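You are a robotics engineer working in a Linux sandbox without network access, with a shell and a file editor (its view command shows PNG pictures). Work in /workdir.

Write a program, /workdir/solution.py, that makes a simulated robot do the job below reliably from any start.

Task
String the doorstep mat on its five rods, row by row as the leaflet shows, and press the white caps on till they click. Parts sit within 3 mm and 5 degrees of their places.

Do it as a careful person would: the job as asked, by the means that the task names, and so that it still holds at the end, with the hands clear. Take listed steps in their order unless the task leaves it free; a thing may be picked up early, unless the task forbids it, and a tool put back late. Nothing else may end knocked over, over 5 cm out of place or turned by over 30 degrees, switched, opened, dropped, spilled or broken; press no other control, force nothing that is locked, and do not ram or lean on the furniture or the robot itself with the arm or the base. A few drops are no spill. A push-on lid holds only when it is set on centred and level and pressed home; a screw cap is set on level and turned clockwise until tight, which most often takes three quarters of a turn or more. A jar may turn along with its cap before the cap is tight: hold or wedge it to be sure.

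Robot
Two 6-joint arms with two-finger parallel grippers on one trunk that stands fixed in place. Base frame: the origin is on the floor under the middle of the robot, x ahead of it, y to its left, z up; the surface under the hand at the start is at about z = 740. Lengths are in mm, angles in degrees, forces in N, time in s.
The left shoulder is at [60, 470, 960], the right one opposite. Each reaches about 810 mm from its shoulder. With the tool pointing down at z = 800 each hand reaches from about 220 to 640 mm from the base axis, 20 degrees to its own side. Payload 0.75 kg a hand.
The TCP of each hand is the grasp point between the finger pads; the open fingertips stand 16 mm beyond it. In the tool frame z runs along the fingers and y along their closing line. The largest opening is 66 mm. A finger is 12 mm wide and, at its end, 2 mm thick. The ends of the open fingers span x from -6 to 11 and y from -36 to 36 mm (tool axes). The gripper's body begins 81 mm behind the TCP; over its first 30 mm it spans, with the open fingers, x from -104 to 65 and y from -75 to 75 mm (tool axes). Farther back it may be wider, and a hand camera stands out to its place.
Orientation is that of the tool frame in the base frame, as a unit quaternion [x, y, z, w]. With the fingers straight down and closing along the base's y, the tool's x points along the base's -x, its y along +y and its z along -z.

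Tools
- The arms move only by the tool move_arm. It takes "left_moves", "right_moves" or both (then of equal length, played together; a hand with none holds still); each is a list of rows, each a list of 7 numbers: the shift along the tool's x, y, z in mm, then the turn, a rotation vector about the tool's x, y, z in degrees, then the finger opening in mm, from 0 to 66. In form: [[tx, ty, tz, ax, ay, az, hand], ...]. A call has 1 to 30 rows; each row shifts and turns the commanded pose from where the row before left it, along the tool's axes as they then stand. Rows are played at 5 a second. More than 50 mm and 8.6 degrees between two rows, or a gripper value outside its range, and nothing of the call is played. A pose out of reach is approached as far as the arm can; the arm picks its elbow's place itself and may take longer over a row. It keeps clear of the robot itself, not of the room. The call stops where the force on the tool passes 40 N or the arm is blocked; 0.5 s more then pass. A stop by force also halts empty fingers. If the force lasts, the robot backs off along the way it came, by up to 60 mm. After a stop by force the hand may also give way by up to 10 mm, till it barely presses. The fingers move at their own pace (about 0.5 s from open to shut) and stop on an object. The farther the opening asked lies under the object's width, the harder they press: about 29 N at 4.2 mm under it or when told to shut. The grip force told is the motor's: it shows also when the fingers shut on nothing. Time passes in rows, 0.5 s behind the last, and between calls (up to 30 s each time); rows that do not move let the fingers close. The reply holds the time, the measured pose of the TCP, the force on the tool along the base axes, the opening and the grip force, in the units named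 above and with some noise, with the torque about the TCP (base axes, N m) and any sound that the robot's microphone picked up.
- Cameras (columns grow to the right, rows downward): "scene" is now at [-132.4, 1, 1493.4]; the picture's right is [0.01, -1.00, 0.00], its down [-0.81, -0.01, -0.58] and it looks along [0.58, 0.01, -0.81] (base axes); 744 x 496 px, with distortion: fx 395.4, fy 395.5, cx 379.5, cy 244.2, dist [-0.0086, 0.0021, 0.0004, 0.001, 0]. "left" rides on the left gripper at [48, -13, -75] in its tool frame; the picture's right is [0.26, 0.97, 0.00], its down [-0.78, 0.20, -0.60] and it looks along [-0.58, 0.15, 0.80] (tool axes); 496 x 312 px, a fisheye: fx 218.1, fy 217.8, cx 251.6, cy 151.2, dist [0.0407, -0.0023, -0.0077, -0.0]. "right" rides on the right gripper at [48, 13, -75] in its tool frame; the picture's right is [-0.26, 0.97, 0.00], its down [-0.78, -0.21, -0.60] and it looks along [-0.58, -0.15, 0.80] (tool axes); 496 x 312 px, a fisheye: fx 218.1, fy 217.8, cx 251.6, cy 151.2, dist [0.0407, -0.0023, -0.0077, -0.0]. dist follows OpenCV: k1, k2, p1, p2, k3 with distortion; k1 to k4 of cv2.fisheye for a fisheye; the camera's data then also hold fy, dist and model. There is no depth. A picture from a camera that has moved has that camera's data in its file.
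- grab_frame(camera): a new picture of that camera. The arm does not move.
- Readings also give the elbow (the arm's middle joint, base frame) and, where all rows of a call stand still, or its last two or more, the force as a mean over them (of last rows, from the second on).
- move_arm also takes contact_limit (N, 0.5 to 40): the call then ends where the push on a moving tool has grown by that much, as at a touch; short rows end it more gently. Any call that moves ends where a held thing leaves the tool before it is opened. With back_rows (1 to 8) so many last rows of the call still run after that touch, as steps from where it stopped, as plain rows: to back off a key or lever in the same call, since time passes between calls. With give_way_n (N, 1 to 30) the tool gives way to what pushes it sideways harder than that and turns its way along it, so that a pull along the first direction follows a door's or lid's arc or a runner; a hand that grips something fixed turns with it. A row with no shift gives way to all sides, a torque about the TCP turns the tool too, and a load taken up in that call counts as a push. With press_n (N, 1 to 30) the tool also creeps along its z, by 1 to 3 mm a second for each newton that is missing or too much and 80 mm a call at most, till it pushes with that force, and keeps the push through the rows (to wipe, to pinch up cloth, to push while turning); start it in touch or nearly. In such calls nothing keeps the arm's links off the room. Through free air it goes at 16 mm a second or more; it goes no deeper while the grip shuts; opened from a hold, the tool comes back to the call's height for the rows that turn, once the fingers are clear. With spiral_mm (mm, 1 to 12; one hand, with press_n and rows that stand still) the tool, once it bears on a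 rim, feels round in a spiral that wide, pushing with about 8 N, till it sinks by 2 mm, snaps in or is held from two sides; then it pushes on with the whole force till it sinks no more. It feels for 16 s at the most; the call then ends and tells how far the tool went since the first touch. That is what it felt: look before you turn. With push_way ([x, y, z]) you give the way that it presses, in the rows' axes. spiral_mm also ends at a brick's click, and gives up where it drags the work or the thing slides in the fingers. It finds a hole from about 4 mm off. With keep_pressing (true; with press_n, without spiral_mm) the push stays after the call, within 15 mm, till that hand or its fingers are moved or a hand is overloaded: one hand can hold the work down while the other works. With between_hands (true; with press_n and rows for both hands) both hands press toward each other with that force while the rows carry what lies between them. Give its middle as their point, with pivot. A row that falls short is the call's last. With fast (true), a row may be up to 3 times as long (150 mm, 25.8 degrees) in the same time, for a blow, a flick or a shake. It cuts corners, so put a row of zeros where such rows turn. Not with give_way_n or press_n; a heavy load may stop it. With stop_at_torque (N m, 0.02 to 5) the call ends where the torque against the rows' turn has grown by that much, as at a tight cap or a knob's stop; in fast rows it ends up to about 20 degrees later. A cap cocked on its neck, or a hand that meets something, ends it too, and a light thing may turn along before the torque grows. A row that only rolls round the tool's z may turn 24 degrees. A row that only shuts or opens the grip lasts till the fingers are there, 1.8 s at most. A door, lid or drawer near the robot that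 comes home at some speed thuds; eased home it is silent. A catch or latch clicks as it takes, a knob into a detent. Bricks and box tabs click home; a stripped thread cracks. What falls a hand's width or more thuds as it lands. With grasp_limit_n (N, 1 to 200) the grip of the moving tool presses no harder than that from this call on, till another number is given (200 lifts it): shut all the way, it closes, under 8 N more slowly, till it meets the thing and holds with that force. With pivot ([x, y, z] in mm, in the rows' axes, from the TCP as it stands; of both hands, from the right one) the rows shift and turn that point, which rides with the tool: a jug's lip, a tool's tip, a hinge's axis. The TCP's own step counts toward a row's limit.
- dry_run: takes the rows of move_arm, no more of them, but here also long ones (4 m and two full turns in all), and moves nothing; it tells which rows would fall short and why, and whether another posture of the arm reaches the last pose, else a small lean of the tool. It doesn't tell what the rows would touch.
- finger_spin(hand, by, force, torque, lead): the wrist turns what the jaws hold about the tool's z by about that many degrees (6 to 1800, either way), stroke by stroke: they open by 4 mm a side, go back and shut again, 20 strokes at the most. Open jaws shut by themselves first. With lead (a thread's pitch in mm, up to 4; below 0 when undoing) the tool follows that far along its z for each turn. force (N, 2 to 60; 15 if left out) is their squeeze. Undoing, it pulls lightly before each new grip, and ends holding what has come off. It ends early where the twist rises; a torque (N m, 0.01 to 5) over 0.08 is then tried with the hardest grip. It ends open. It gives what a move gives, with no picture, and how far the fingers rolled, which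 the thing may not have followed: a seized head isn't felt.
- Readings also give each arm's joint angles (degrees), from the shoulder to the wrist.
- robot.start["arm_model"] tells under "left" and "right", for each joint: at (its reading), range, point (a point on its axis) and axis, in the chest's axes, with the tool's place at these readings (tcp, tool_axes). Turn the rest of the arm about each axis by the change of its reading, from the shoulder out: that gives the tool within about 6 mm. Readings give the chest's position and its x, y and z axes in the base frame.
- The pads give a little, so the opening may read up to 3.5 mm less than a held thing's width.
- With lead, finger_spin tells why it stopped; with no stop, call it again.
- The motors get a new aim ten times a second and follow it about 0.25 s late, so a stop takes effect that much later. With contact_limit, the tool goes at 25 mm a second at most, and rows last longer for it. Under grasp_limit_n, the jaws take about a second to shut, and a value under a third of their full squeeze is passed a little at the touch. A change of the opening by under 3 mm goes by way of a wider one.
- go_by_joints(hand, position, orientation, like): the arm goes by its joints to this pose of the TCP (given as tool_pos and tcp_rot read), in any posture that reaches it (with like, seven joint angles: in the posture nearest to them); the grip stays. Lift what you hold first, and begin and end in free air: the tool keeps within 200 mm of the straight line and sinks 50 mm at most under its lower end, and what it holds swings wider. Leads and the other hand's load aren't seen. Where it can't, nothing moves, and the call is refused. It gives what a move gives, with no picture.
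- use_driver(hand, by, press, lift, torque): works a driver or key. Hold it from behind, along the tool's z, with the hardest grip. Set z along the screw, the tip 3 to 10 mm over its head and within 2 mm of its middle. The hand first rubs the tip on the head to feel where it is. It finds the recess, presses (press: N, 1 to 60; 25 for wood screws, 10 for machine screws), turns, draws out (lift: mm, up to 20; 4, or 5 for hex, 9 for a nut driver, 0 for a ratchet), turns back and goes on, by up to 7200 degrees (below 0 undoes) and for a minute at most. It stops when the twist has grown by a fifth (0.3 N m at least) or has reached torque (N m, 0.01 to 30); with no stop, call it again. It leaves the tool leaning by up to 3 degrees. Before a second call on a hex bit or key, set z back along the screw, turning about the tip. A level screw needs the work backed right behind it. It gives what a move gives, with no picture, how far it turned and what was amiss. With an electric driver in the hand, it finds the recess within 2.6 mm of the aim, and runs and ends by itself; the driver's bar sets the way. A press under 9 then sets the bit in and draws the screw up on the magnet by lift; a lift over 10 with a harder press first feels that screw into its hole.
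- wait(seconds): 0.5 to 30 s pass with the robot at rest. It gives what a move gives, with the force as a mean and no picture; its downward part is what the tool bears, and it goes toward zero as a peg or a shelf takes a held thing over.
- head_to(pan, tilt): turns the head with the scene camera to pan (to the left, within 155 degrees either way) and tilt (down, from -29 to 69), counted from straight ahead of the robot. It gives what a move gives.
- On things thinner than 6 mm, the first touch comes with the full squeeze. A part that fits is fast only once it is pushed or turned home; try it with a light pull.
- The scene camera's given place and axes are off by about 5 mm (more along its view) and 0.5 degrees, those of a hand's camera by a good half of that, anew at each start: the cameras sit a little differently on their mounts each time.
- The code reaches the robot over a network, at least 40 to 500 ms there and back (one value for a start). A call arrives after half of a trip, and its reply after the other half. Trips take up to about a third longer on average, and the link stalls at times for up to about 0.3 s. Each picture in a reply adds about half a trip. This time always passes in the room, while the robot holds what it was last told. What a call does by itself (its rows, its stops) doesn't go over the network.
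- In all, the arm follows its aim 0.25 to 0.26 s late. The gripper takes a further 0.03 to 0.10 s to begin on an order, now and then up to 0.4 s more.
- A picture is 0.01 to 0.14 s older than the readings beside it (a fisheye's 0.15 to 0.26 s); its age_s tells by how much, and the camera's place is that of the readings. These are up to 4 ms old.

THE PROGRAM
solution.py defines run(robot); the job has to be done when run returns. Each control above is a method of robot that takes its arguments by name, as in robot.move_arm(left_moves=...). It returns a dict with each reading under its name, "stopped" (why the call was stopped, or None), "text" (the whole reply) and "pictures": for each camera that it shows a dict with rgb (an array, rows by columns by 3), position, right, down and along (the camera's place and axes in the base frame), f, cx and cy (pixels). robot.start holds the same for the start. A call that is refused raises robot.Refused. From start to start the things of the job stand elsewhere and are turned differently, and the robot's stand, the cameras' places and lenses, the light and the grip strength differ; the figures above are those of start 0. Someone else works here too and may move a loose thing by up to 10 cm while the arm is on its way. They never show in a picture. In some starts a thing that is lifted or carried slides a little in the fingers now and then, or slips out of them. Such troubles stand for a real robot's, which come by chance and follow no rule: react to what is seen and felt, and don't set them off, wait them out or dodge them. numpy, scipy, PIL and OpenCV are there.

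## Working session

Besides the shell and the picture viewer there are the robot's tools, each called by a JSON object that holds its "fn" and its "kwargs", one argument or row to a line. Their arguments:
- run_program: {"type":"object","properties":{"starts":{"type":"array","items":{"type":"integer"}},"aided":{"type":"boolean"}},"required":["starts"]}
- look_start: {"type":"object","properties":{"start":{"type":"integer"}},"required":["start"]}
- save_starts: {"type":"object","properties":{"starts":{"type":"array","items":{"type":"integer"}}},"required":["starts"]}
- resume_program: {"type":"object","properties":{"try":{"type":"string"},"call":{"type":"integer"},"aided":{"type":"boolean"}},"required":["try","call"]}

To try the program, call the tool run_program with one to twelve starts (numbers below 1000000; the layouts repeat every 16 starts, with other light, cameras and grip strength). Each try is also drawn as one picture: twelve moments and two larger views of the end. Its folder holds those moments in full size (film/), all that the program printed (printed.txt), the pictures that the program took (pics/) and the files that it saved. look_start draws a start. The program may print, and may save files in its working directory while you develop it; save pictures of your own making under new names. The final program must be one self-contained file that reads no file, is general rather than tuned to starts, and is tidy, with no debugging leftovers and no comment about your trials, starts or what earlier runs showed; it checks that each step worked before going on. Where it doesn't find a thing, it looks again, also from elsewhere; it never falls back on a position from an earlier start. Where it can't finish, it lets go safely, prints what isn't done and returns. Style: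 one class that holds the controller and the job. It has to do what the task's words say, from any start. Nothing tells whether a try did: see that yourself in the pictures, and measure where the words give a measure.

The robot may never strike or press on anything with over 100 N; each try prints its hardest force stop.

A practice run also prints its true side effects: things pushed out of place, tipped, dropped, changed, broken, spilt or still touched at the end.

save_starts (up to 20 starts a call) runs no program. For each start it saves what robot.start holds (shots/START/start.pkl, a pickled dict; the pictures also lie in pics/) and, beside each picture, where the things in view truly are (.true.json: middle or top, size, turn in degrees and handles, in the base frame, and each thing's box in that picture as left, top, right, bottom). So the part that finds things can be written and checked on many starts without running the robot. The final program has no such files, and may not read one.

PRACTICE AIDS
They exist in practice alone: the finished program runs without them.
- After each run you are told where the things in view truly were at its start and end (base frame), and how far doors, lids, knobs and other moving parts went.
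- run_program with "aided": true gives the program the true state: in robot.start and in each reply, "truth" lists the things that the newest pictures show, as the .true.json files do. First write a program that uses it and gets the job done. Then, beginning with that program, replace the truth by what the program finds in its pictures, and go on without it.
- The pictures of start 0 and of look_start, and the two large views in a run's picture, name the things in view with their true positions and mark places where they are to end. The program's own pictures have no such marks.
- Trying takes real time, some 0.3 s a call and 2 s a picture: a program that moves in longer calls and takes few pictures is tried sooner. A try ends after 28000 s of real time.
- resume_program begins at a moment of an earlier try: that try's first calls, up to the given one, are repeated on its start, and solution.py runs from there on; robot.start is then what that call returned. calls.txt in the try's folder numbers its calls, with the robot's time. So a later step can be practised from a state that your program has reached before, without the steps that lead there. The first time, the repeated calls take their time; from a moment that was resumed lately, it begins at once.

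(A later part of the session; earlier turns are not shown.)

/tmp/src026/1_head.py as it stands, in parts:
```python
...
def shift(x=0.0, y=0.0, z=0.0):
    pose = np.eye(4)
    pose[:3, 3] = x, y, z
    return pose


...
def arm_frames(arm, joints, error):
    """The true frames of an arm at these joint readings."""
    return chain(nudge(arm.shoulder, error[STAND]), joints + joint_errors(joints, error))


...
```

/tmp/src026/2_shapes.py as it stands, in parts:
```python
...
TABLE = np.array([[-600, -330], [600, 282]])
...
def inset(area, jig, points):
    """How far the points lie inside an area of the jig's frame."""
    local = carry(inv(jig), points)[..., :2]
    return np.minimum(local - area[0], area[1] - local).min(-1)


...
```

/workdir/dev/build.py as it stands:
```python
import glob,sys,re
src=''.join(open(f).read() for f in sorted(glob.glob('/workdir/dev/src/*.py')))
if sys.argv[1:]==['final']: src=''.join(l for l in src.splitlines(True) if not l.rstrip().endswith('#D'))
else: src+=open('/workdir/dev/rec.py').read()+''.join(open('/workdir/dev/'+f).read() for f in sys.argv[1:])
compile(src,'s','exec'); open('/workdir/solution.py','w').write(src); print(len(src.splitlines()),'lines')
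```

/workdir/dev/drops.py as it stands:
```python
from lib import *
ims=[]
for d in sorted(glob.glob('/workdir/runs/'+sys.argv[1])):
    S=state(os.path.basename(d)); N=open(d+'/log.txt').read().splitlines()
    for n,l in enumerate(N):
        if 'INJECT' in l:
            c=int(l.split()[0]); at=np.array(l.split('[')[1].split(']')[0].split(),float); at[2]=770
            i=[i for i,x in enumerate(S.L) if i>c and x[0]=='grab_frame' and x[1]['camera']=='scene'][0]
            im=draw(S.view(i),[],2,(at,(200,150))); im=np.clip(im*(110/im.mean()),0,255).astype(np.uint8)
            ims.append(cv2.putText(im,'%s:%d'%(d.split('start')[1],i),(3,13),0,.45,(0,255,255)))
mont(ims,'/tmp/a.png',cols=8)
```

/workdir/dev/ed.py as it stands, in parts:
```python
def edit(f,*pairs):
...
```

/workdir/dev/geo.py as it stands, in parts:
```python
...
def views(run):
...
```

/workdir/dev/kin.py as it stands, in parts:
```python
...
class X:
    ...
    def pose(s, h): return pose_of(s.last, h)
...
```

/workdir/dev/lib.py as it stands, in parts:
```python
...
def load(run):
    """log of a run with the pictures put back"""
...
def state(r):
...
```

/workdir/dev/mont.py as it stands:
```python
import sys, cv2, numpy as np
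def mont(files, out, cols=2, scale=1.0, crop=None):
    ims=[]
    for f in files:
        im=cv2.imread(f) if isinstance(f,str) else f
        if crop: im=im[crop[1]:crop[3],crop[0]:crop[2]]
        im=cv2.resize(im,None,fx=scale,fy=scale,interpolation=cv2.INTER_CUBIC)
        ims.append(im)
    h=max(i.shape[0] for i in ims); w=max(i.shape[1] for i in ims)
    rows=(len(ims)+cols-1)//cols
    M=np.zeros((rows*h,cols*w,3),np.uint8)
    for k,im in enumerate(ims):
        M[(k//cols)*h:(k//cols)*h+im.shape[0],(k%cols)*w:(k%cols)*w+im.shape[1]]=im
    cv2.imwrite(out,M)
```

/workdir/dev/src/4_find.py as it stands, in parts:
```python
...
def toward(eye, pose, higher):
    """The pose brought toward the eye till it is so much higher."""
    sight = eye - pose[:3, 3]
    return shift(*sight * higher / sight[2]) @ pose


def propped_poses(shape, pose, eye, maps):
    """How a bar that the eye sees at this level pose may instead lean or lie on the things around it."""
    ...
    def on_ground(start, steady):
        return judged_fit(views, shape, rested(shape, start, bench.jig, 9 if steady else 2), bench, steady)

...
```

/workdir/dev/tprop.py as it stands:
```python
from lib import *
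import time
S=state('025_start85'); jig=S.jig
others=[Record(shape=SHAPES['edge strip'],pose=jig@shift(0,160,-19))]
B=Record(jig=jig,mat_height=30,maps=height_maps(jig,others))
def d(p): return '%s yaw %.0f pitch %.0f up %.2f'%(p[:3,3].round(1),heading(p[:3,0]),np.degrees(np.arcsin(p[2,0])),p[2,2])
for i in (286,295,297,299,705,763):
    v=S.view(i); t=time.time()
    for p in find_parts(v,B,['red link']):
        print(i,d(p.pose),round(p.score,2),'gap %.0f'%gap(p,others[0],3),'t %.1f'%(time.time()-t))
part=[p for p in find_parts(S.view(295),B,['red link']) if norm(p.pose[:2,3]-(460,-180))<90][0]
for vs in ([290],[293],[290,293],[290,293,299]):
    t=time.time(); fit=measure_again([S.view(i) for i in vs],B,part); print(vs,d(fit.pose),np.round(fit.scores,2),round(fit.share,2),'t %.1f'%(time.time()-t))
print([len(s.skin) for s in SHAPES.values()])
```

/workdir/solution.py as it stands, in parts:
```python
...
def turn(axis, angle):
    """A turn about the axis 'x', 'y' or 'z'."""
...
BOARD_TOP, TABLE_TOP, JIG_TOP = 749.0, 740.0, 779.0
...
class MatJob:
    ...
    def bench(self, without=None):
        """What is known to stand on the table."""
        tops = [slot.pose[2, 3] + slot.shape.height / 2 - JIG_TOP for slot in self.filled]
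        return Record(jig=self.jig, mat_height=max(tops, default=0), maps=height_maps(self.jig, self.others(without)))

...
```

{"fn": "run_program", "kwargs": {
  "starts": [85,64,66,70,78,97,99,104],
  "aided": true
}}

```text
start 85: the program ran to its end; ended at 1700 s after 921 calls; force stops 0; side effects: none; picture: runs/027_start85/film.png
truly, at the start (base frame, mm): black mat link middle [416.0, 268.0, 764.0], turned 38.0 degrees; black mat link middle [608.0, 82.0, 764.0], turned 90.0 degrees; round spacer middle [467.0, 112.0, 764.0], turned -27.0 degrees; red mat link middle [455.0, -162.0, 764.0], turned -83.0 degrees; red mat link middle [481.0, -427.0, 764.0], turned 140.0 degrees; round spacer middle [567.0, 284.0, 764.0], turned -131.0 degrees; black mat link middle [547.0, 195.0, 764.0], turned 12.0 degrees; black mat link middle [657.0, 277.0, 764.0], turned -30.0 degrees; round spacer middle [365.0, 439.0, 764.0], turned 121.0 degrees; red mat link middle [330.0, -41.0, 764.0], turned -85.0 degrees; red mat link middle [689.0, -315.0, 764.0], turned 123.0 degrees; round spacer middle [648.0, 359.0, 764.0], turned -123.0 degrees; long edge strip middle [396.0, -17.0, 760.0], turned -90.0 degrees; rod cap middle [361.0, -316.0, 758.0], turned -70.0 degrees; rod cap middle [407.0, -447.0, 758.0], turned -75.0 degrees; rod cap middle [412.0, -541.0, 749.0], turned -32.0 degrees
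truly, at the end (base frame, mm): black mat link middle [555.0, -56.0, 854.0], turned 90.0 degrees; black mat link middle [556.0, -57.0, 794.0], turned -91.0 degrees; round spacer middle [557.0, -177.0, 794.0], turned -57.0 degrees; red mat link middle [555.0, 24.0, 824.0], turned -90.0 degrees; red mat link middle [556.0, -137.0, 884.0], turned 90.0 degrees; round spacer middle [556.0, 144.0, 824.0], turned -108.0 degrees; black mat link middle [556.0, 103.0, 794.0], turned -90.0 degrees; black mat link middle [556.0, 103.0, 854.0], turned -90.0 degrees; round spacer middle [555.0, 144.0, 884.0], turned -128.0 degrees; red mat link middle [556.0, 22.0, 884.0], turned -90.0 degrees; red mat link middle [555.0, -137.0, 824.0], turned 90.0 degrees; round spacer middle [556.0, -177.0, 854.0], turned -52.0 degrees; long edge strip middle [556.0, -16.0, 910.0], turned -90.0 degrees; rod cap middle [361.0, -316.0, 758.0], turned -70.0 degrees; rod cap middle [407.0, -447.0, 758.0], turned -75.0 degrees; rod cap middle [412.0, -541.0, 749.0], turned -32.0 degrees
Not done: cap of row 6, cap of row 6, cap of row 6, cap of row 6, cap of row 6 (injected drop).
filled 13 setbacks 9 cpu 313

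start 64: the program ran to its end; ended at 1835 s after 909 calls; force stops 0; side effects: lm link20 is still touched; picture: runs/027_start64/film.png
truly, at the start (base frame, mm): black mat link middle [392.0, 174.0, 764.0], turned -12.0 degrees; black mat link middle [345.0, 262.0, 764.0], turned -40.0 degrees; round spacer middle [358.0, 472.0, 755.0], turned -46.0 degrees; red mat link middle [313.0, -248.0, 764.0], turned -118.0 degrees; red mat link middle [665.0, -311.0, 764.0], turned -67.0 degrees; round spacer middle [556.0, 247.0, 764.0], turned -109.0 degrees; black mat link middle [569.0, 305.0, 764.0], turned 13.0 degrees; black mat link middle [687.0, 262.0, 764.0], turned -53.0 degrees; round spacer middle [562.0, 466.0, 755.0], turned 136.0 degrees; red mat link middle [357.0, -45.0, 764.0], turned 119.0 degrees; red mat link middle [543.0, -387.0, 764.0], turned 42.0 degrees; round spacer middle [598.0, 413.0, 764.0], turned -80.0 degrees; long edge strip middle [481.0, 13.0, 760.0], turned 88.0 degrees; rod cap middle [336.0, -469.0, 758.0], turned -17.0 degrees; rod cap middle [441.0, -391.0, 758.0], turned 74.0 degrees; rod cap middle [443.0, -508.0, 749.0], turned 115.0 degrees
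truly, at the end (base frame, mm): black mat link middle [557.0, -56.0, 794.0], turned -90.0 degrees; black mat link middle [556.0, 104.0, 854.0], turned 90.0 degrees; round spacer middle [358.0, 472.0, 755.0], turned -46.0 degrees; red mat link middle [313.0, -248.0, 764.0], turned -118.0 degrees; red mat link middle [557.0, 24.0, 824.0], turned 90.0 degrees; round spacer middle [557.0, -176.0, 794.0], turned 89.0 degrees; black mat link middle [556.0, 104.0, 794.0], turned -91.0 degrees; round spacer middle [562.0, 466.0, 755.0], turned 136.0 degrees; red mat link middle [556.0, -137.0, 824.0], turned 90.0 degrees; red mat link middle [326.0, -112.0, 761.0], turned 116.0 degrees; round spacer middle [556.0, 144.0, 824.0], turned -114.0 degrees; long edge strip middle [481.0, 13.0, 760.0], turned 88.0 degrees; rod cap middle [336.0, -469.0, 758.0], turned -17.0 degrees; rod cap middle [441.0, -391.0, 758.0], turned 74.0 degrees; rod cap middle [443.0, -508.0, 749.0], turned 115.0 degrees; rod cap middle [623.0, -509.0, 749.0], turned 76.0 degrees
Not done: black link of row 3, spacer of row 3, spacer of row 4, red link of row 4, red link of row 4, edge strip of row 5, cap of row 6, cap of row 6, cap of row 6, cap of row 6, cap of row 6 (no black link is in sight and in reach).
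filled 7 setbacks 10 cpu 278

start 66: the program ran to its end; ended at 1493 s after 877 calls; force stops 0; side effects: none; picture: runs/027_start66/film.png
truly, at the start (base frame, mm): black mat link middle [427.0, 289.0, 764.0], turned -95.0 degrees; black mat link middle [678.0, 363.0, 764.0], turned 77.0 degrees; round spacer middle [480.0, 484.0, 755.0], turned -62.0 degrees; red mat link middle [398.0, -292.0, 764.0], turned -117.0 degrees; red mat link middle [648.0, -282.0, 764.0], turned 180.0 degrees; round spacer middle [562.0, 329.0, 764.0], turned -127.0 degrees; black mat link middle [494.0, 431.0, 764.0], turned -7.0 degrees; black mat link middle [563.0, 233.0, 764.0], turned -105.0 degrees; round spacer middle [326.0, 158.0, 764.0], turned -92.0 degrees; red mat link middle [300.0, -436.0, 764.0], turned -77.0 degrees; red mat link middle [305.0, -161.0, 764.0], turned 90.0 degrees; round spacer middle [364.0, 357.0, 764.0], turned 87.0 degrees; long edge strip middle [396.0, -17.0, 760.0], turned -90.0 degrees; rod cap middle [311.0, -293.0, 758.0], turned -148.0 degrees; rod cap middle [392.0, -436.0, 758.0], turned -80.0 degrees; rod cap middle [475.0, -453.0, 758.0], turned -89.0 degrees
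truly, at the end (base frame, mm): black mat link middle [556.0, -57.0, 794.0], turned -90.0 degrees; black mat link middle [556.0, 102.0, 854.0], turned -90.0 degrees; round spacer middle [555.0, 143.0, 884.0], turned -176.0 degrees; red mat link middle [556.0, -137.0, 824.0], turned -90.0 degrees; red mat link middle [556.0, 23.0, 824.0], turned 90.0 degrees; round spacer middle [556.0, -177.0, 794.0], turned -14.0 degrees; black mat link middle [556.0, -58.0, 854.0], turned -90.0 degrees; black mat link middle [556.0, 103.0, 794.0], turned -90.0 degrees; round spacer middle [556.0, 142.0, 824.0], turned -102.0 degrees; red mat link middle [556.0, -137.0, 884.0], turned -90.0 degrees; red mat link middle [555.0, 23.0, 884.0], turned 90.0 degrees; round spacer middle [556.0, -177.0, 854.0], turned -148.0 degrees; long edge strip middle [555.0, -17.0, 910.0], turned -90.0 degrees; rod cap middle [311.0, -293.0, 758.0], turned -148.0 degrees; rod cap middle [392.0, -436.0, 758.0], turned -80.0 degrees; rod cap middle [475.0, -453.0, 758.0], turned -88.0 degrees
Not done: cap of row 6, cap of row 6, cap of row 6, cap of row 6, cap of row 6 (injected drop).
filled 13 setbacks 9 cpu 256

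start 70: the program ran to its end; ended at 1537 s after 912 calls; force stops 0; side effects: none; picture: runs/027_start70/film.png
truly, at the start (base frame, mm): black mat link middle [322.0, 435.0, 764.0], turned -122.0 degrees; black mat link middle [432.0, 623.0, 764.0], turned -7.0 degrees; round spacer middle [577.0, 580.0, 764.0], turned -129.0 degrees; red mat link middle [377.0, -275.0, 764.0], turned -16.0 degrees; red mat link middle [304.0, -103.0, 764.0], turned 84.0 degrees; round spacer middle [472.0, 258.0, 764.0], turned 63.0 degrees; black mat link middle [334.0, 195.0, 764.0], turned 115.0 degrees; black mat link middle [605.0, 479.0, 764.0], turned -78.0 degrees; round spacer middle [469.0, 378.0, 764.0], turned -111.0 degrees; red mat link middle [442.0, -102.0, 764.0], turned 18.0 degrees; red mat link middle [567.0, -191.0, 764.0], turned 98.0 degrees; round spacer middle [440.0, 443.0, 764.0], turned 18.0 degrees; long edge strip middle [396.0, 183.0, 760.0], turned -90.0 degrees; rod cap middle [285.0, -242.0, 750.0], turned -88.0 degrees; rod cap middle [372.0, -156.0, 758.0], turned 5.0 degrees; rod cap middle [416.0, -199.0, 758.0], turned 143.0 degrees
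truly, at the end (base frame, mm): black mat link middle [556.0, 303.0, 854.0], turned -90.0 degrees; black mat link middle [556.0, 143.0, 854.0], turned 90.0 degrees; round spacer middle [556.0, 343.0, 884.0], turned -135.0 degrees; red mat link middle [556.0, 63.0, 884.0], turned -90.0 degrees; red mat link middle [557.0, 223.0, 884.0], turned 90.0 degrees; round spacer middle [557.0, 23.0, 794.0], turned 117.0 degrees; black mat link middle [556.0, 144.0, 794.0], turned 90.0 degrees; black mat link middle [556.0, 303.0, 794.0], turned -90.0 degrees; round spacer middle [555.0, 343.0, 824.0], turned 102.0 degrees; red mat link middle [555.0, 222.0, 824.0], turned -90.0 degrees; red mat link middle [556.0, 63.0, 824.0], turned 90.0 degrees; round spacer middle [556.0, 23.0, 854.0], turned -50.0 degrees; long edge strip middle [555.0, 184.0, 910.0], turned 90.0 degrees; rod cap middle [285.0, -242.0, 750.0], turned -88.0 degrees; rod cap middle [372.0, -156.0, 758.0], turned 5.0 degrees; rod cap middle [416.0, -199.0, 758.0], turned 143.0 degrees
Not done: cap of row 6, cap of row 6, cap of row 6, cap of row 6, cap of row 6 (injected drop).
filled 13 setbacks 8 cpu 280

start 78: the program ran to its end; ended at 1742 s after 956 calls; force stops 0; side effects: none; picture: runs/027_start78/film.png
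truly, at the start (base frame, mm): black mat link middle [316.0, 282.0, 764.0], turned 105.0 degrees; black mat link middle [633.0, 230.0, 764.0], turned -166.0 degrees; round spacer middle [548.0, 419.0, 764.0], turned 56.0 degrees; red mat link middle [343.0, -289.0, 764.0], turned -89.0 degrees; red mat link middle [425.0, -331.0, 764.0], turned 88.0 degrees; round spacer middle [272.0, 110.0, 764.0], turned -76.0 degrees; black mat link middle [372.0, 434.0, 764.0], turned 120.0 degrees; black mat link middle [480.0, 289.0, 764.0], turned 11.0 degrees; round spacer middle [477.0, 445.0, 764.0], turned -161.0 degrees; red mat link middle [637.0, -361.0, 764.0], turned 149.0 degrees; red mat link middle [467.0, -275.0, 764.0], turned 87.0 degrees; round spacer middle [599.0, 352.0, 764.0], turned 145.0 degrees; long edge strip middle [329.0, -23.0, 760.0], turned 85.0 degrees; rod cap middle [302.0, -312.0, 758.0], turned 107.0 degrees; rod cap middle [387.0, -466.0, 758.0], turned -155.0 degrees; rod cap middle [457.0, -413.0, 758.0], turned -153.0 degrees
truly, at the end (base frame, mm): black mat link middle [507.0, -58.0, 854.0], turned -90.0 degrees; black mat link middle [506.0, 103.0, 794.0], turned 90.0 degrees; round spacer middle [507.0, -177.0, 854.0], turned 49.0 degrees; red mat link middle [507.0, -137.0, 884.0], turned -90.0 degrees; red mat link middle [507.0, -137.0, 824.0], turned 90.0 degrees; round spacer middle [507.0, 142.0, 824.0], turned -3.0 degrees; black mat link middle [507.0, 102.0, 854.0], turned -90.0 degrees; black mat link middle [506.0, -57.0, 794.0], turned 90.0 degrees; round spacer middle [506.0, 143.0, 884.0], turned 137.0 degrees; red mat link middle [506.0, 22.0, 884.0], turned 90.0 degrees; red mat link middle [507.0, 22.0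, 824.0], turned -90.0 degrees; round spacer middle [506.0, -178.0, 794.0], turned 117.0 degrees; long edge strip middle [506.0, -18.0, 910.0], turned 90.0 degrees; rod cap middle [302.0, -312.0, 758.0], turned 107.0 degrees; rod cap middle [387.0, -466.0, 758.0], turned -155.0 degrees; rod cap middle [457.0, -413.0, 758.0], turned -153.0 degrees
Not done: cap of row 6, cap of row 6, cap of row 6, cap of row 6, cap of row 6 (injected drop).
filled 13 setbacks 8 cpu 304

start 97: the program ran to its end; ended at 1982 s after 919 calls; force stops 0; side effects: none; picture: runs/027_start97/film.png
truly, at the start (base frame, mm): black mat link middle [317.0, 414.0, 764.0], turned -60.0 degrees; black mat link middle [486.0, 463.0, 762.0], turned 48.0 degrees; round spacer middle [575.0, 446.0, 764.0], turned 36.0 degrees; red mat link middle [348.0, -236.0, 764.0], turned 86.0 degrees; red mat link middle [511.0, -496.0, 762.0], turned -95.0 degrees; round spacer middle [680.0, 303.0, 764.0], turned 32.0 degrees; black mat link middle [488.0, 205.0, 764.0], turned -89.0 degrees; black mat link middle [531.0, 298.0, 764.0], turned 95.0 degrees; round spacer middle [681.0, 237.0, 764.0], turned -25.0 degrees; red mat link middle [614.0, -179.0, 764.0], turned 88.0 degrees; red mat link middle [476.0, -197.0, 764.0], turned 144.0 degrees; round spacer middle [351.0, 178.0, 764.0], turned 131.0 degrees; long edge strip middle [434.0, 110.0, 760.0], turned 93.0 degrees; rod cap middle [334.0, -386.0, 758.0], turned 61.0 degrees; rod cap middle [473.0, -311.0, 758.0], turned -74.0 degrees; rod cap middle [527.0, -343.0, 758.0], turned 89.0 degrees
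truly, at the end (base frame, mm): black mat link middle [557.0, -58.0, 854.0], turned 90.0 degrees; black mat link middle [556.0, 103.0, 854.0], turned -90.0 degrees; round spacer middle [556.0, 143.0, 884.0], turned 141.0 degrees; red mat link middle [556.0, 23.0, 884.0], turned -90.0 degrees; red mat link middle [556.0, -138.0, 884.0], turned 90.0 degrees; round spacer middle [556.0, 142.0, 824.0], turned 22.0 degrees; black mat link middle [556.0, 103.0, 794.0], turned -91.0 degrees; black mat link middle [556.0, -58.0, 794.0], turned 90.0 degrees; round spacer middle [556.0, -177.0, 794.0], turned -58.0 degrees; red mat link middle [557.0, 22.0, 824.0], turned 90.0 degrees; red mat link middle [556.0, -138.0, 824.0], turned -90.0 degrees; round spacer middle [556.0, -178.0, 854.0], turned 127.0 degrees; long edge strip middle [557.0, -17.0, 910.0], turned 90.0 degrees; rod cap middle [334.0, -386.0, 758.0], turned 61.0 degrees; rod cap middle [473.0, -311.0, 758.0], turned -74.0 degrees; rod cap middle [527.0, -343.0, 758.0], turned 89.0 degrees
Not done: cap of row 6, cap of row 6, cap of row 6, cap of row 6, cap of row 6 (injected drop).
filled 13 setbacks 8 cpu 398

start 99: the program ran to its end; ended at 2301 s after 1194 calls; force stops 0; side effects: none; picture: runs/027_start99/film.png
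truly, at the start (base frame, mm): black mat link middle [349.0, 488.0, 755.0], turned -171.0 degrees; black mat link middle [633.0, 292.0, 764.0], turned -95.0 degrees; round spacer middle [421.0, 169.0, 764.0], turned 37.0 degrees; red mat link middle [451.0, -499.0, 761.0], turned 34.0 degrees; red mat link middle [436.0, -302.0, 764.0], turned -90.0 degrees; round spacer middle [377.0, 156.0, 764.0], turned 166.0 degrees; black mat link middle [394.0, 257.0, 764.0], turned 178.0 degrees; black mat link middle [551.0, 441.0, 764.0], turned -162.0 degrees; round spacer middle [442.0, 322.0, 764.0], turned 175.0 degrees; red mat link middle [669.0, -446.0, 764.0], turned -76.0 degrees; red mat link middle [303.0, -366.0, 764.0], turned 91.0 degrees; round spacer middle [498.0, 145.0, 764.0], turned 157.0 degrees; long edge strip middle [413.0, -69.0, 760.0], turned 67.0 degrees; rod cap middle [401.0, -256.0, 758.0], turned -176.0 degrees; rod cap middle [440.0, -404.0, 758.0], turned 177.0 degrees; rod cap middle [476.0, -407.0, 758.0], turned -90.0 degrees
truly, at the end (base frame, mm): black mat link middle [556.0, -57.0, 854.0], turned 90.0 degrees; black mat link middle [556.0, 103.0, 794.0], turned -90.0 degrees; round spacer middle [556.0, 144.0, 824.0], turned 21.0 degrees; red mat link middle [556.0, 23.0, 884.0], turned -90.0 degrees; red mat link middle [556.0, 24.0, 824.0], turned 90.0 degrees; round spacer middle [556.0, -177.0, 854.0], turned 160.0 degrees; black mat link middle [556.0, -57.0, 794.0], turned -90.0 degrees; black mat link middle [556.0, 103.0, 854.0], turned 90.0 degrees; round spacer middle [555.0, 144.0, 884.0], turned 23.0 degrees; red mat link middle [556.0, -137.0, 824.0], turned 90.0 degrees; red mat link middle [103.0, -173.0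, 61.0], turned 169.0 degrees; round spacer middle [557.0, -177.0, 794.0], turned -105.0 degrees; long edge strip middle [413.0, -69.0, 760.0], turned 67.0 degrees; rod cap middle [401.0, -256.0, 758.0], turned -176.0 degrees; rod cap middle [440.0, -404.0, 758.0], turned 177.0 degrees; rod cap middle [476.0, -407.0, 758.0], turned -90.0 degrees
Not done: red link of row 4, edge strip of row 5, cap of row 6, cap of row 6, cap of row 6, cap of row 6, cap of row 6 (no red link is in sight and in reach).
filled 11 setbacks 14 cpu 402

start 104: the program ran to its end; ended at 2685 s after 1101 calls; force stops 0; side effects: lm link11 on the floor; lm link21 on the floor; picture: runs/027_start104/film.png
truly, at the start (base frame, mm): black mat link middle [389.0, 444.0, 764.0], turned -31.0 degrees; black mat link middle [329.0, 217.0, 764.0], turned 59.0 degrees; round spacer middle [348.0, 65.0, 764.0], turned -89.0 degrees; red mat link middle [601.0, -500.0, 761.0], turned -30.0 degrees; red mat link middle [458.0, -127.0, 764.0], turned -58.0 degrees; round spacer middle [486.0, 174.0, 764.0], turned -105.0 degrees; black mat link middle [645.0, 310.0, 764.0], turned 74.0 degrees; black mat link middle [396.0, 89.0, 764.0], turned -95.0 degrees; round spacer middle [416.0, 368.0, 764.0], turned 17.0 degrees; red mat link middle [506.0, -302.0, 764.0], turned -90.0 degrees; red mat link middle [630.0, -372.0, 764.0], turned -178.0 degrees; round spacer middle [321.0, 314.0, 764.0], turned -104.0 degrees; long edge strip middle [344.0, -196.0, 760.0], turned 101.0 degrees; rod cap middle [394.0, -452.0, 758.0], turned 48.0 degrees; rod cap middle [416.0, -407.0, 758.0], turned -90.0 degrees; rod cap middle [438.0, -463.0, 758.0], turned -77.0 degrees
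truly, at the end (base frame, mm): black mat link middle [556.0, 103.0, 854.0], turned -90.0 degrees; black mat link middle [556.0, -57.0, 794.0], turned 89.0 degrees; round spacer middle [557.0, 143.0, 824.0], turned -136.0 degrees; red mat link middle [601.0, -500.0, 761.0], turned -30.0 degrees; red mat link middle [182.0, -267.0, 12.0], turned -134.0 degrees; round spacer middle [555.0, -178.0, 794.0], turned -10.0 degrees; black mat link middle [557.0, 103.0, 794.0], turned -90.0 degrees; black mat link middle [130.0, -239.0, 15.0], turned 54.0 degrees; round spacer middle [416.0, 368.0, 764.0], turned 17.0 degrees; red mat link middle [556.0, 23.0, 824.0], turned -90.0 degrees; red mat link middle [555.0, -137.0, 824.0], turned 90.0 degrees; round spacer middle [321.0, 314.0, 764.0], turned -104.0 degrees; long edge strip middle [344.0, -196.0, 760.0], turned 101.0 degrees; rod cap middle [394.0, -452.0, 758.0], turned 48.0 degrees; rod cap middle [416.0, -407.0, 758.0], turned -90.0 degrees; rod cap middle [438.0, -463.0, 758.0], turned -77.0 degrees
Not done: black link of row 3, spacer of row 3, spacer of row 4, red link of row 4, red link of row 4, edge strip of row 5, cap of row 6, cap of row 6, cap of row 6, cap of row 6, cap of row 6 (no black link is in sight and in reach).
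filled 7 setbacks 12 cpu 558
```

```bash
cd /workdir/dev; for s in 64 99 104; do echo == $s; grep "INJECT\|SETBACK\|inspect\|found\|PLAN" ../runs/027_start$s/log.txt | grep -v "injected" | cut -c1-140 | tail -24; done; python drops.py '027*'
```

```text
== 64
312   inspect red link [667.4 -307.4 764.2] [0.08 0.25 0.17] up 1.00 [0.82] 1.00 True
312 PLAN 2 red link [667.4 -307.4 764.2] right 15.54 rest [0.0 0.0 16.3] lean 22 15 depth 0 t 538
335   found red link [408.0 26.9 764.0] 0.66 scene
337   inspect red link [407.9 26.1 763.7] [-0.11 -0.82 -0.27] up 1.00 [0.74] 1.00 True
337 PLAN 2 red link [407.9 26.1 763.7] left 5.96 rods [-10.0 0.0 10.2] lean 42 42 depth 87 t 586
378   inspect red link [545.7 -383.7 764.0] [-0.13 0.40 -0.03] up 1.00 [0.75] 1.00 True
378 PLAN 2 red link [545.7 -383.7 764.0] right 2.94 rods [-20.0 0.0 10.8] lean 24 25 depth 90 t 640
391 INJECT drop red link 0 [368.3 -90.3 815.0] 266.00
395   found red link [327.0 -108.9 760.7] 0.29 scene
397   inspect red link [357.9 -41.5 764.2] [-0.09 0.47 0.17] up 1.00 [0.74] 1.00 True
397 PLAN 2 red link [357.9 -41.5 764.2] right 3.95 rods [-20.0 0.0 10.8] lean 25 25 depth 90 t 676
437   inspect black link [568.2 309.4 764.3] [-0.87 -0.21 0.30] up 1.00 [0.78] 1.00 True
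437 PLAN 3 black link [568.2 309.4 764.3] left 1.78 rods [-20.0 0.0 10.8] lean 24 24 depth 90 t 730
451 INJECT drop black link 0 [283.2 -79.7 815.0] 158.58
514   inspect black link [344.2 265.5 764.2] [-0.04 0.34 0.25] up 1.00 [0.71] 0.92 True
514 PLAN 3 black link [344.2 265.5 764.2] left 5.02 rods [20.0 0.0 9.2] lean 20 19 depth 89 t 906
598 SETBACK no black link is in sight and in reach
600   found spacer [356.7 475.0 755.0] 0.67 scene
647 SETBACK no black link is in sight and in reach
700 SETBACK no black link is in sight and in reach
755 SETBACK no black link is in sight and in reach
804 SETBACK no black link is in sight and in reach
857 SETBACK no black link is in sight and in reach
908 SETBACK no black link is in sight and in reach
== 99
628 PLAN 3 black link [406.7 29.8 778.8] right 2.72 rods [-10.0 0.0 10.2] lean 29 42 depth 87 t 1097
665   inspect spacer [376.9 159.9 764.2] [0.9 1.7 0.2] up 1.00 [0.70] 1.00 True
665 PLAN 3 spacer [376.9 159.9 764.2] right 4.15 rods [-5.8 0.0 10.8] lean 40 39 depth 95 t 1169
702   inspect spacer [441.5 324.3 764.1] [0.09 -0.25 0.04] up 1.00 [0.71] 1.00 True
702 PLAN 4 spacer [441.5 324.3 764.1] left 1.19 rods [6.7 0.0 6.5] lean 29 30 depth 65 t 1217
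741   inspect red link [449.3 -496.8 761.7] [7.6 -4.0 -2.2] up 0.99 [0.83] 1.00 True
743   inspect red link [448.5 -496.8 762.0] [6.8 -4.0 -1.9] up 0.99 [0.83 0.81] 1.00 True
743 PLAN 4 red link [448.5 -496.8 762.0] right 7.56 rods [-40.0 0.0 9.5] lean 55 49 depth 50 t 1282
758 INJECT drop red link 2 [470.2 -10.1 911.2] 176.30
762   found red link [502.3 -24.3 764.0] 0.64 scene
764   inspect red link [502.6 -24.4 764.2] [0.29 -0.02 0.25] up 1.00 [0.87] 1.00 True
764 PLAN 4 red link [502.6 -24.4 764.2] left 17.64 rest [-10.0 0.0 16.8] lean 29 24 depth 0 t 1337
792   found red link [365.4 106.6 764.0] 0.60 scene
795   inspect red link [366.7 105.7 763.9] [1.3 -0.9 -0.1] up 1.00 [0.75] 1.00 True
795 PLAN 4 red link [366.7 105.7 763.9] left 4.75 rods [0.0 0.0 9.5] lean 50 50 depth 60 t 1407
832   inspect red link [301.9 -364.3 763.9] [0.1 1.2 -0.1] up 1.00 [0.78] 1.00 True
832 PLAN 4 red link [301.9 -364.3 763.9] right 0.90 rods [-10.0 0.0 10.8] lean 25 24 depth 65 t 1453
845 INJECT drop red link 0 [333.7 -182.2 815.0] 172.74
944 SETBACK no red link is in sight and in reach
995 SETBACK no red link is in sight and in reach
1044 SETBACK no red link is in sight and in reach
1095 SETBACK no red link is in sight and in reach
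1144 SETBACK no red link is in sight and in reach
1193 SETBACK no red link is in sight and in reach
== 104
498 PLAN 2 red link [403.7 -60.1 763.5] left 6.71 rods [0.0 0.0 9.5] lean 50 50 depth 79 t 1059
543   inspect red link [630.1 -375.0 763.9] [-0.20 0.29 -0.07] up 1.00 [0.73] 1.00 True
543 PLAN 2 red link [630.1 -375.0 763.9] right 3.68 rods [-40.0 0.0 10.8] lean 25 24 depth 116 t 1117
556 INJECT drop red link 1 [490.1 -184.7 808.7] 316.36
561   found red link [459.1 -174.5 760.6] 0.31 scene
563   inspect red link [458.4 -175.1 760.4] [-0.64 -0.62 -0.25] up 0.00 [0.68] 1.00 True
565   inspect red link [458.5 -175.0 760.3] [-0.58 -0.53 -0.27] up -0.00 [0.69 0.66] 1.00 True
565 PLAN 2 red link [458.5 -175.0 760.3] right 4.52 rods [0.0 -11.1 0.0] lean 0 90 depth 120 t 1160
608   inspect black link [387.1 443.1 767.2] [-2.8 1.5 3.2] up 1.00 [0.75] 1.00 True
610   inspect black link [389.5 442.1 763.3] [-0.43 0.44 -0.77] up 1.00 [0.69 0.85] 0.99 True
610 PLAN 3 black link [389.5 442.1 763.3] left 2.34 rods [-10.0 0.0 10.7] lean 35 35 depth 92 t 1247
624 INJECT drop black link 0 [347.1 -178.3 815.0] 301.04
629   found edge strip [343.6 -198.9 760.1] 0.47 scene
682   found black link [344.9 -171.7 786.3] 0.27 scene
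684   inspect black link [344.3 -170.8 786.1] [-0.60 0.95 -0.20] up 1.00 [0.73] 0.82 True
687   inspect black link [344.9 -171.0 785.8] [-0.08 0.67 -0.54] up 1.00 [0.73 0.79] 0.88 True
687 PLAN 3 black link [344.9 -171.0 785.8] left 2.44 rods [-10.0 0.0 10.2] lean 42 43 depth 87 t 1479
774 SETBACK no black link is in sight and in reach
829 SETBACK no black link is in sight and in reach
884 SETBACK no black link is in sight and in reach
939 SETBACK no black link is in sight and in reach
994 SETBACK no black link is in sight and in reach
1045 SETBACK no black link is in sight and in reach
1100 SETBACK no black link is in sight and in reach
```

View /tmp/a.png

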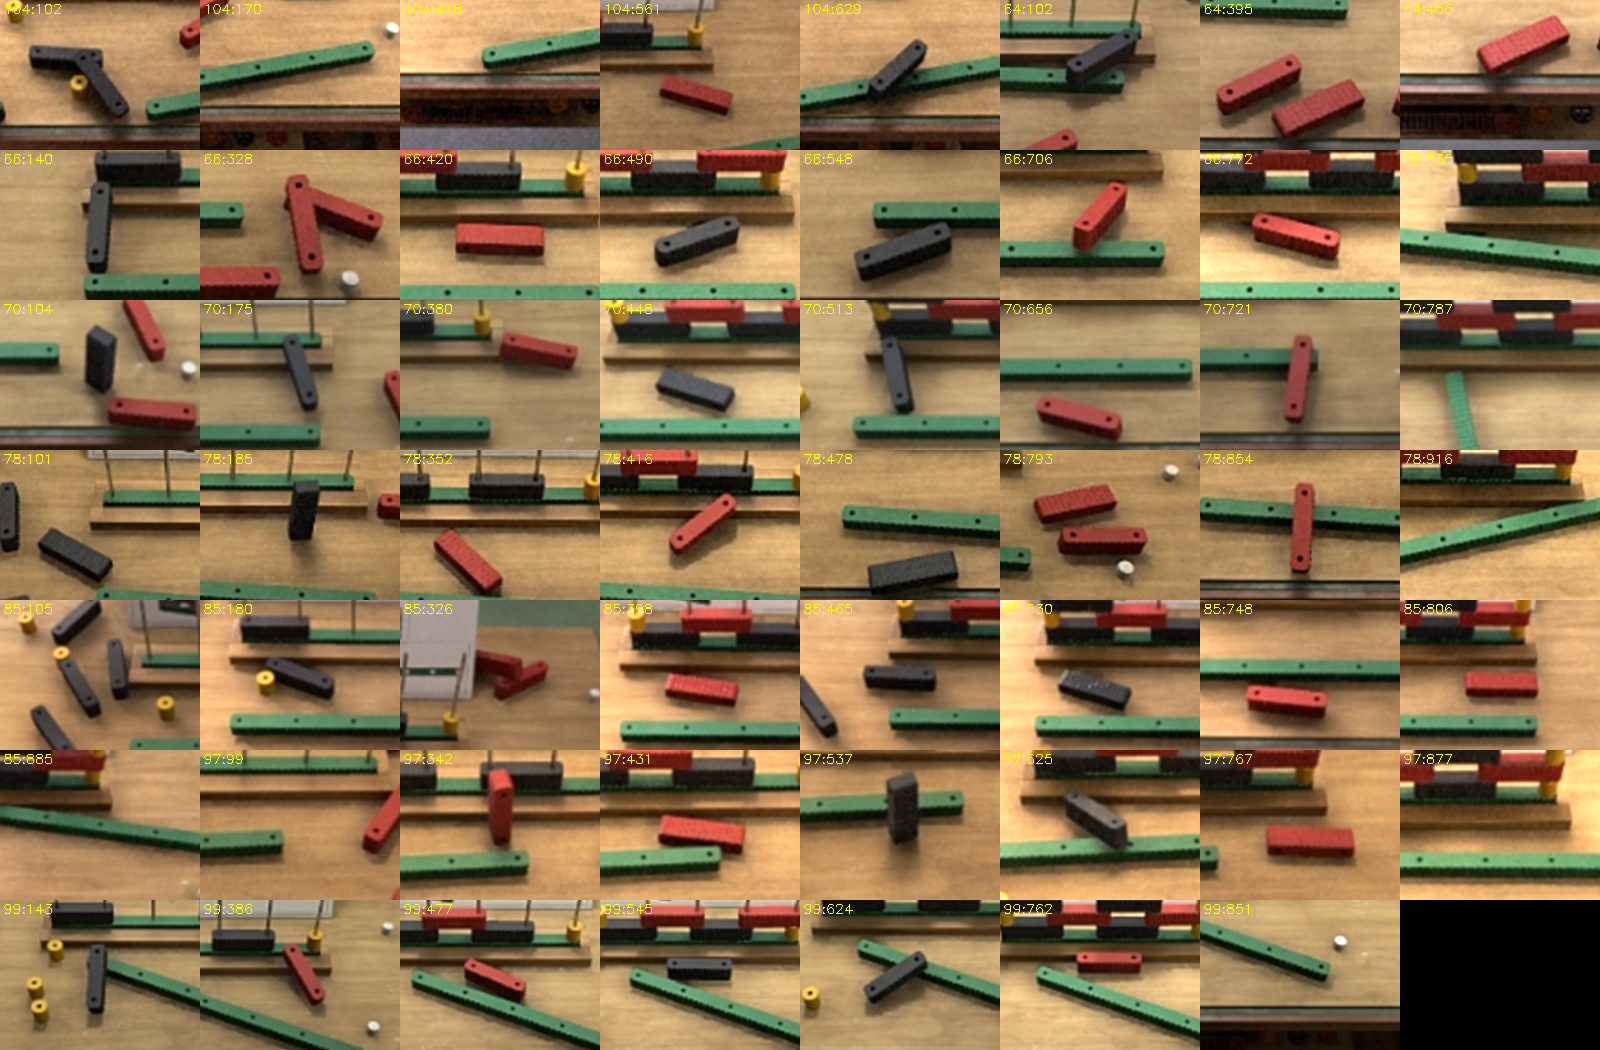

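```bash
cd /workdir/dev; cp -r src /tmp/src027; python build.py final; cat > tedge.py <<'EOF'
from lib import *
tot=[]; worst=[]
for d in sorted(sum((glob.glob('/workdir/runs/'+a) for a in sys.argv[1:]),[])):
    S=pickle.load(open(d+'/state.pkl','rb')); jig=S['jig']
    A={n:Record(name=n,side=g,shoulder=shift(60,470*g,960),error=S['owners'][n]['error']) for n,g in (('left',1),('right',-1))}
    for m in S['moves']:
        name,q0,_,pace,rest,held,path=m[:7]
        if not held or not len(path): continue
        P=[]; at=q0
        for q in path:
            n=2+int(abs(q-at).max()/2)
            P+=[arm_frames(A[name],j,A[name].error)[-1][:3,3] for j in np.linspace(at,q,n)]; at=q
        P=np.array(P); I=inset(TABLE,jig,P); tot+=list(I)
        if pace>30: worst.append((round(I.min()),round(min(I[0],I[-1])),d[-13:],P[I.argmin()].round(),P[0].round(),P[-1].round()))
tot=np.array(tot); print([(t,round((tot<t).mean(),3)) for t in (0,20,40,60,80)])
worst.sort(key=lambda w:w[0]); print(len(worst)); [print(*w) for w in worst[:14]]
EOF
python tedge.py '02[235]*'; grep -h "slipped" ../runs/0{1,2}*/log.txt | wc -l
```

```text
1737 lines
[(0, np.float64(0.001)), (20, np.float64(0.003)), (40, np.float64(0.008)), (60, np.float64(0.028)), (80, np.float64(0.043))]
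735
-22 29 /025_start388 [304. 324. 835.] [354. 395. 812.] [432. 399. 808.]
-20 29 /023_start388 [305. 324. 835.] [354. 395. 811.] [432. 399. 809.]
7 7 /023_start342 [ 280. -244.  798.] [ 280. -244.  798.] [551.  20. 976.]
8 8 /023_start251 [ 284. -494.  801.] [ 284. -494.  801.] [ 558. -196.  974.]
8 8 /023_start326 [ 283. -242.  827.] [ 283. -242.  827.] [554.  10. 972.]
9 9 /023_start331 [ 284. -488.  800.] [ 284. -488.  800.] [ 555. -189.  976.]
11 11 /023_start383 [ 289. -399.  802.] [ 289. -399.  802.] [ 555. -181.  981.]
12 12 /022_start234 [ 287. -333.  801.] [ 287. -333.  801.] [ 556. -180.  980.]
12 12 /023_start347 [ 286. -484.  801.] [ 286. -484.  801.] [ 553. -186.  971.]
15 15 /022_start319 [ 295. -407.  802.] [ 295. -407.  802.] [ 561. -186.  977.]
15 15 /023_start362 [ 287. -340.  802.] [ 287. -340.  802.] [ 554. -187.  978.]
20 20 /022_start251 [ 296. -480.  798.] [ 296. -480.  798.] [ 562. -195.  978.]
28 28 /022_start285 [300. 153. 798.] [300. 153. 798.] [ 557. -171.  982.]
30 30 022_start1668 [354. 402. 802.] [354. 402. 802.] [606. 165. 985.]
14
```

```bash
cd /workdir/dev; awk 'length>120' ../solution.py; python unused.py | grep -v nodoc; grep -n "say(\|KEEP\|CALLS\|OFFSET\|MOVES\|truth\|open(\|#D\|print(" ../solution.py; grep -n "#" ../solution.py; python -m pyflakes ../solution.py 2>&1 | head; sed -n '/^def hole_shades/,/^def in_sight/p' ../solution.py
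```

```text
unused def __init__
unused local tool self
unused local station self
unused local presence self
unused local set_hold self
undefined set()
1730:            print(f'Not done: {undone} ({setback}).')
22:# ---------------------------------------------------------------- poses
80:# ---------------------------------------------------------------- arms
86:# What sets an arm's true pose apart from its readings, and how large that usually is: the
87:# joints' zeros, their sag, the stand of the shoulder and the seat of the hand's camera.
169:# ---------------------------------------------------------------- shapes
229:# The jig's frame lies in the middle of the top of the mat edge that carries the rods, x along them.
274:# ---------------------------------------------------------------- cameras
347:# ---------------------------------------------------------------- measuring poses by their edges
504:# ---------------------------------------------------------------- finding parts by their colours
820:# ---------------------------------------------------------------- room to move
822:# The left hand behind its fingers: slide, motor, wrist, top block, camera stalk and camera.
833:# The tops of the robot's stand and of its shoulders.
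836:# Grades of room: how far the hand stays beside and above everything else.
841:# Turns of shoulder and elbow that raise the hand.
915:# ---------------------------------------------------------------- choosing grasps
1111:# ---------------------------------------------------------------- the job
1113:# How far a joint's command leads its reading while it turns forward and while it turns backward.
1117:# Poses of the left hand as x, y, z, yaw and lean; the right hand's are their mirror images.
1125:# Where a part is tried on its rods, one after the other: along the gap between the fingers and across it.
1128:# How plainly a part has to show on its rods to count as strung.
1158:    # ------------------------------------------------------------ moving
1254:    # ------------------------------------------------------------ looking
1468:    # ------------------------------------------------------------ handling parts
1635:    # ------------------------------------------------------------ the course of the work
python3.13: No module named pyflakes
def hole_shades(views, shape, poses):
    """For each view's nearest hole: the end that shows, and how much darker than the rim its points are."""
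    for view, pose in zip(views, poses):
        eye = carry(inv(pose), view.eye)
        rings = np.array([circle(radius, np.sign(eye[2]) * shape.height / 2) for radius in (1, 2.2, 6.3)])
        for place in sorted(shape.holes, key=lambda hole: abs(hole - eye[0])):
            points = carry(pose, rings + place * X)
            if abs(unit(eye - place * X)[2]) > 0.35 and visible(view, points).all():
                light = np.log(sample(view.smooth, project(view, points))[..., 0] + 4)
                yield np.sign(eye[2]), np.percentile(light[2], 30) - light[:2]
                break


def toward(eye, pose, higher):
    """The pose brought toward the eye till it is so much higher."""
    sight = eye - pose[:3, 3]
    return shift(*sight * higher / sight[2]) @ pose


def propped_poses(shape, pose, eye, maps):
    """How a bar that the eye sees at this level pose may instead lean or lie on the things around it."""
    pitches = np.outer(np.degrees(np.arcsin(np.arange(-68, 69, 4) / shape.length)), np.cross(Z, pose[:3, 0]))
    for higher in (0, 12, 25):
        poses = [nudge(toward(eye, pose, higher), np.r_[0, 0, 0, pitch]) for pitch in pitches]
        poses = [shift(z=-free_fall(maps, shape, pitched)) @ pitched for pitched in poses]
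        lowest = min(poses, key=lambda dropped: dropped[2, 3])
        if BOARD_TOP + 20 < lowest[2, 3] + abs(lowest[2, 0]) * shape.length / 2 and lowest[2, 3] < JIG_TOP + 30:
            yield lowest


def judged_fit(views, shape, start, bench, steady, rise=1.5):
    """A loose part's pose fitted from this start, steady or not, and its merit."""
    depths = inset(BOARD, bench.jig, carry(start, shape.corners))
    steady = steady and (depths.min() > 3 or depths.max() < -3)
    rise, tilt = (rise, 12) if not steady else (0.7, 0.5) if abs(start[2, 0]) < 0.01 else (4, 4)
    fit = fit_pose(views, shape, start, firmness([8, 8, rise, tilt, tilt, 12]))
    fit.share, around = np.mean([colour_share(view, shape, fit.pose) for view in views], axis=0)
    fit.upright = steady and fit.pose[2, 2] > 0.99 and fit.pose[2, 3] < BOARD_TOP + 20
    off_ground = max(hover(shape, fit.pose, bench.jig, -4), -hover(shape, fit.pose, bench.jig, 4))
    unsupported = min(off_ground, 1 + abs(free_fall(bench.maps, shape, fit.pose)))
    blocked = clearance(bench.maps, spine(Record(shape=shape, pose=fit.pose)))[0] < 0
    fit.merit = fit.evidence + 15 * (fit.share - around) - np.clip(unsupported, 1, 6)
    fit.merit += 2 * steady + fit.upright / 2 - 4 * blocked
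    fit.ends_known = True
    shades = hole_shades(views, shape, fit.seen)
    if shape.colour == 'white':
        agreement = sum(end * (1 - 2 * ramp(shade.max(), 0.05, 0.17)) for end, shade in shades)
        fit.merit, fit.ends_known = fit.merit + 1.5 * agreement, agreement > 0.5
    if shape.colour == 'green' and views[0].on_hand and abs(fit.pose[2, 2]) > 0.9:
        fit.merit -= sum(5 * ramp(np.median(shade), 0.5, 0.1) for _, shade in shades)
    return fit


def measure_loose(views, shape, places, bench, effort=0):
    """The pose of a part that lies near one of these places; with more effort, less usual poses are tried."""
    def on_ground(start, steady):
        return judged_fit(views, shape, rested(shape, start, bench.jig, 9 if steady else 2), bench, steady)

    stances = [np.eye(4)]
    if not shape.round:
        stances = [shift(slide) @ turn('x', roll) for slide in ((0, -12, 12) if effort else [0]) for roll in (0, 90)]
    elif effort:
        stances += [turn('z', yaw) @ turn('x', 90) for yaw in range(0, 360, 30)]
        stances += [turn('x', 180)] * (shape.colour == 'white')
    starts = [place @ stance for place in places for stance in stances]
    fits = [on_ground(start, True) for start in starts]
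    for start in () if shape.round else starts:
        fits += [judged_fit(views, shape, propped, bench, True)
                 for propped in propped_poses(shape, start, views[0].eye, bench.maps)]
        if effort > 1:
            fits += [judged_fit(views, shape, toward(view.eye, start, 25), bench, False, 10) for view in views]
    for place, yaw in product(places, range(0, 180, 30)) if len(shape.holes) == 2 else ():
        middle = toward(views[0].eye, place, BOARD_TOP + shape.length / 2 - place[2, 3])
        fits.append(on_ground(middle @ turn('z', yaw) @ turn('y', 90), False))
    random = np.random.default_rng(0)
    for _ in range(2 * effort):
        fits = sorted(fits, key=lambda fit: -fit.merit)[:3]
        if fits[0].upright and min(fits[0].scores) > 0.62:
            break
        for fit, size in product(fits[:], (0.3, 0.3, 0.5, 0.5, 1, 1, 1, 1)):
            step = size * random.normal(size=6) * ([4, 4, 4, 40, 40, 0] if shape.round else [10, 6, 6, 25, 8, 8])
            fits.append(on_ground(fit.pose @ nudge(np.eye(4), step), False))
        place = levelled(fits[0].pose)
        fits += [on_ground(shift(*random.normal(size=2) * (3 if shape.round else 9)) @ place @ stance, True)
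                 for stance in 3 * stances[:2] + stances]
    return max(fits, key=lambda fit: fit.merit)


def in_sight(view, bench, points):
```

```bash
cd /workdir/dev; export OMP_NUM_THREADS=1; cat > /tmp/e4.py <<'EOF'
from ed import edit
edit('4_find.py',
('    for start in () if shape.round else starts:', '    random = np.random.default_rng(0)'),
'''    if not shape.round:
        eye = views[0].eye
        fits += [judged_fit(views, shape, propped, bench, True)
                 for start in starts for propped in propped_poses(shape, start, eye, bench.maps)]
        if effort > 1:
            fits += [judged_fit(views, shape, toward(view.eye, start, 25), bench, False, 10)
                     for start, view in product(starts, views)]
        if shape.length < 200:
            fits += [on_ground(start, False) for place in places for start in upended_poses(shape, place, eye)]
''',
'def judged_fit(', '''def upended_poses(shape, pose, eye):
    """How a bar that the eye sees at this level pose may instead stand on its end."""
    middle = toward(eye, pose, BOARD_TOP + shape.length / 2 - pose[2, 3])
    return [middle @ turn('z', yaw) @ turn('y', 90) for yaw in range(0, 180, 30)]


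def judged_fit(''')
EOF
PYTHONPATH=. python /tmp/e4.py; python tprop.py | sed -n '1p;19,22p'; python build.py final; awk 'length>120' ../solution.py; python unused.py | grep -v nodoc; cp -r src /tmp/src028; cp ../solution.py /tmp/final028.py; cat ends.py; python -c "print([(s,s%16) for s in range(3008,3008+17*16,17)])"
```

```text
286 [ 475.3 -198.3  801.9] yaw 21 pitch -89 up -0.01 0.73 gap 63 t 1.0
[290] [ 427.6 -176.3  777.1] yaw 176 pitch 17 up 0.01 [0.84] 1.0 t 2.7
[293] [ 425.7 -176.6  775.9] yaw 177 pitch 18 up -0.02 [0.68] 1.0 t 2.6
[290, 293] [ 426.8 -176.4  776.4] yaw 176 pitch 17 up 0.01 [0.83 0.63] 1.0 t 9.8
[290, 293, 299] [ 427.  -176.7  776. ] yaw 176 pitch 17 up -0.00 [0.82 0.65 0.56] 1.0 t 23.3
1744 lines
unused def __init__
unused local tool self
unused local station self
unused local presence self
unused local set_hold self
undefined set()
import sys,glob,os,cv2,json,numpy as np
from lib import *
from tplan import JIGS
ims=[]
for d in sorted(glob.glob('/workdir/runs/'+sys.argv[1])):
    s=int(d.split('start')[-1]); f=sorted(glob.glob(d+'/pics/*_scene.png'),key=lambda f:int(os.path.basename(f).split('_')[0]))[-1]
    p=json.load(open(f[:-4]+'.json')); im=cv2.imread(f)
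    c=np.array([*JIGS.get(s%16,(556,-17)),865.])-p['position']; l=np.array([p['right'],p['down'],p['along']])@c
    fx=p.get('f',p.get('fx')); u=(p['cx']+fx*l[0]/l[2],p['cy']+fx*l[1]/l[2])
    im=cv2.resize(cv2.getRectSubPix(im,(200,90),u),None,fx=3,fy=3,interpolation=cv2.INTER_CUBIC)
    cv2.putText(im,str(s),(4,20),0,0.7,(0,255,255),2); ims.append(im)
if len(ims)%2: ims.append(0*ims[0])
cv2.imwrite('/tmp/ends.png',np.vstack([np.hstack(ims[i:i+2]) for i in range(0,len(ims),2)]))
[(3008, 0), (3025, 1), (3042, 2), (3059, 3), (3076, 4), (3093, 5), (3110, 6), (3127, 7), (3144, 8), (3161, 9), (3178, 10), (3195, 11), (3212, 12), (3229, 13), (3246, 14), (3263, 15)]
```

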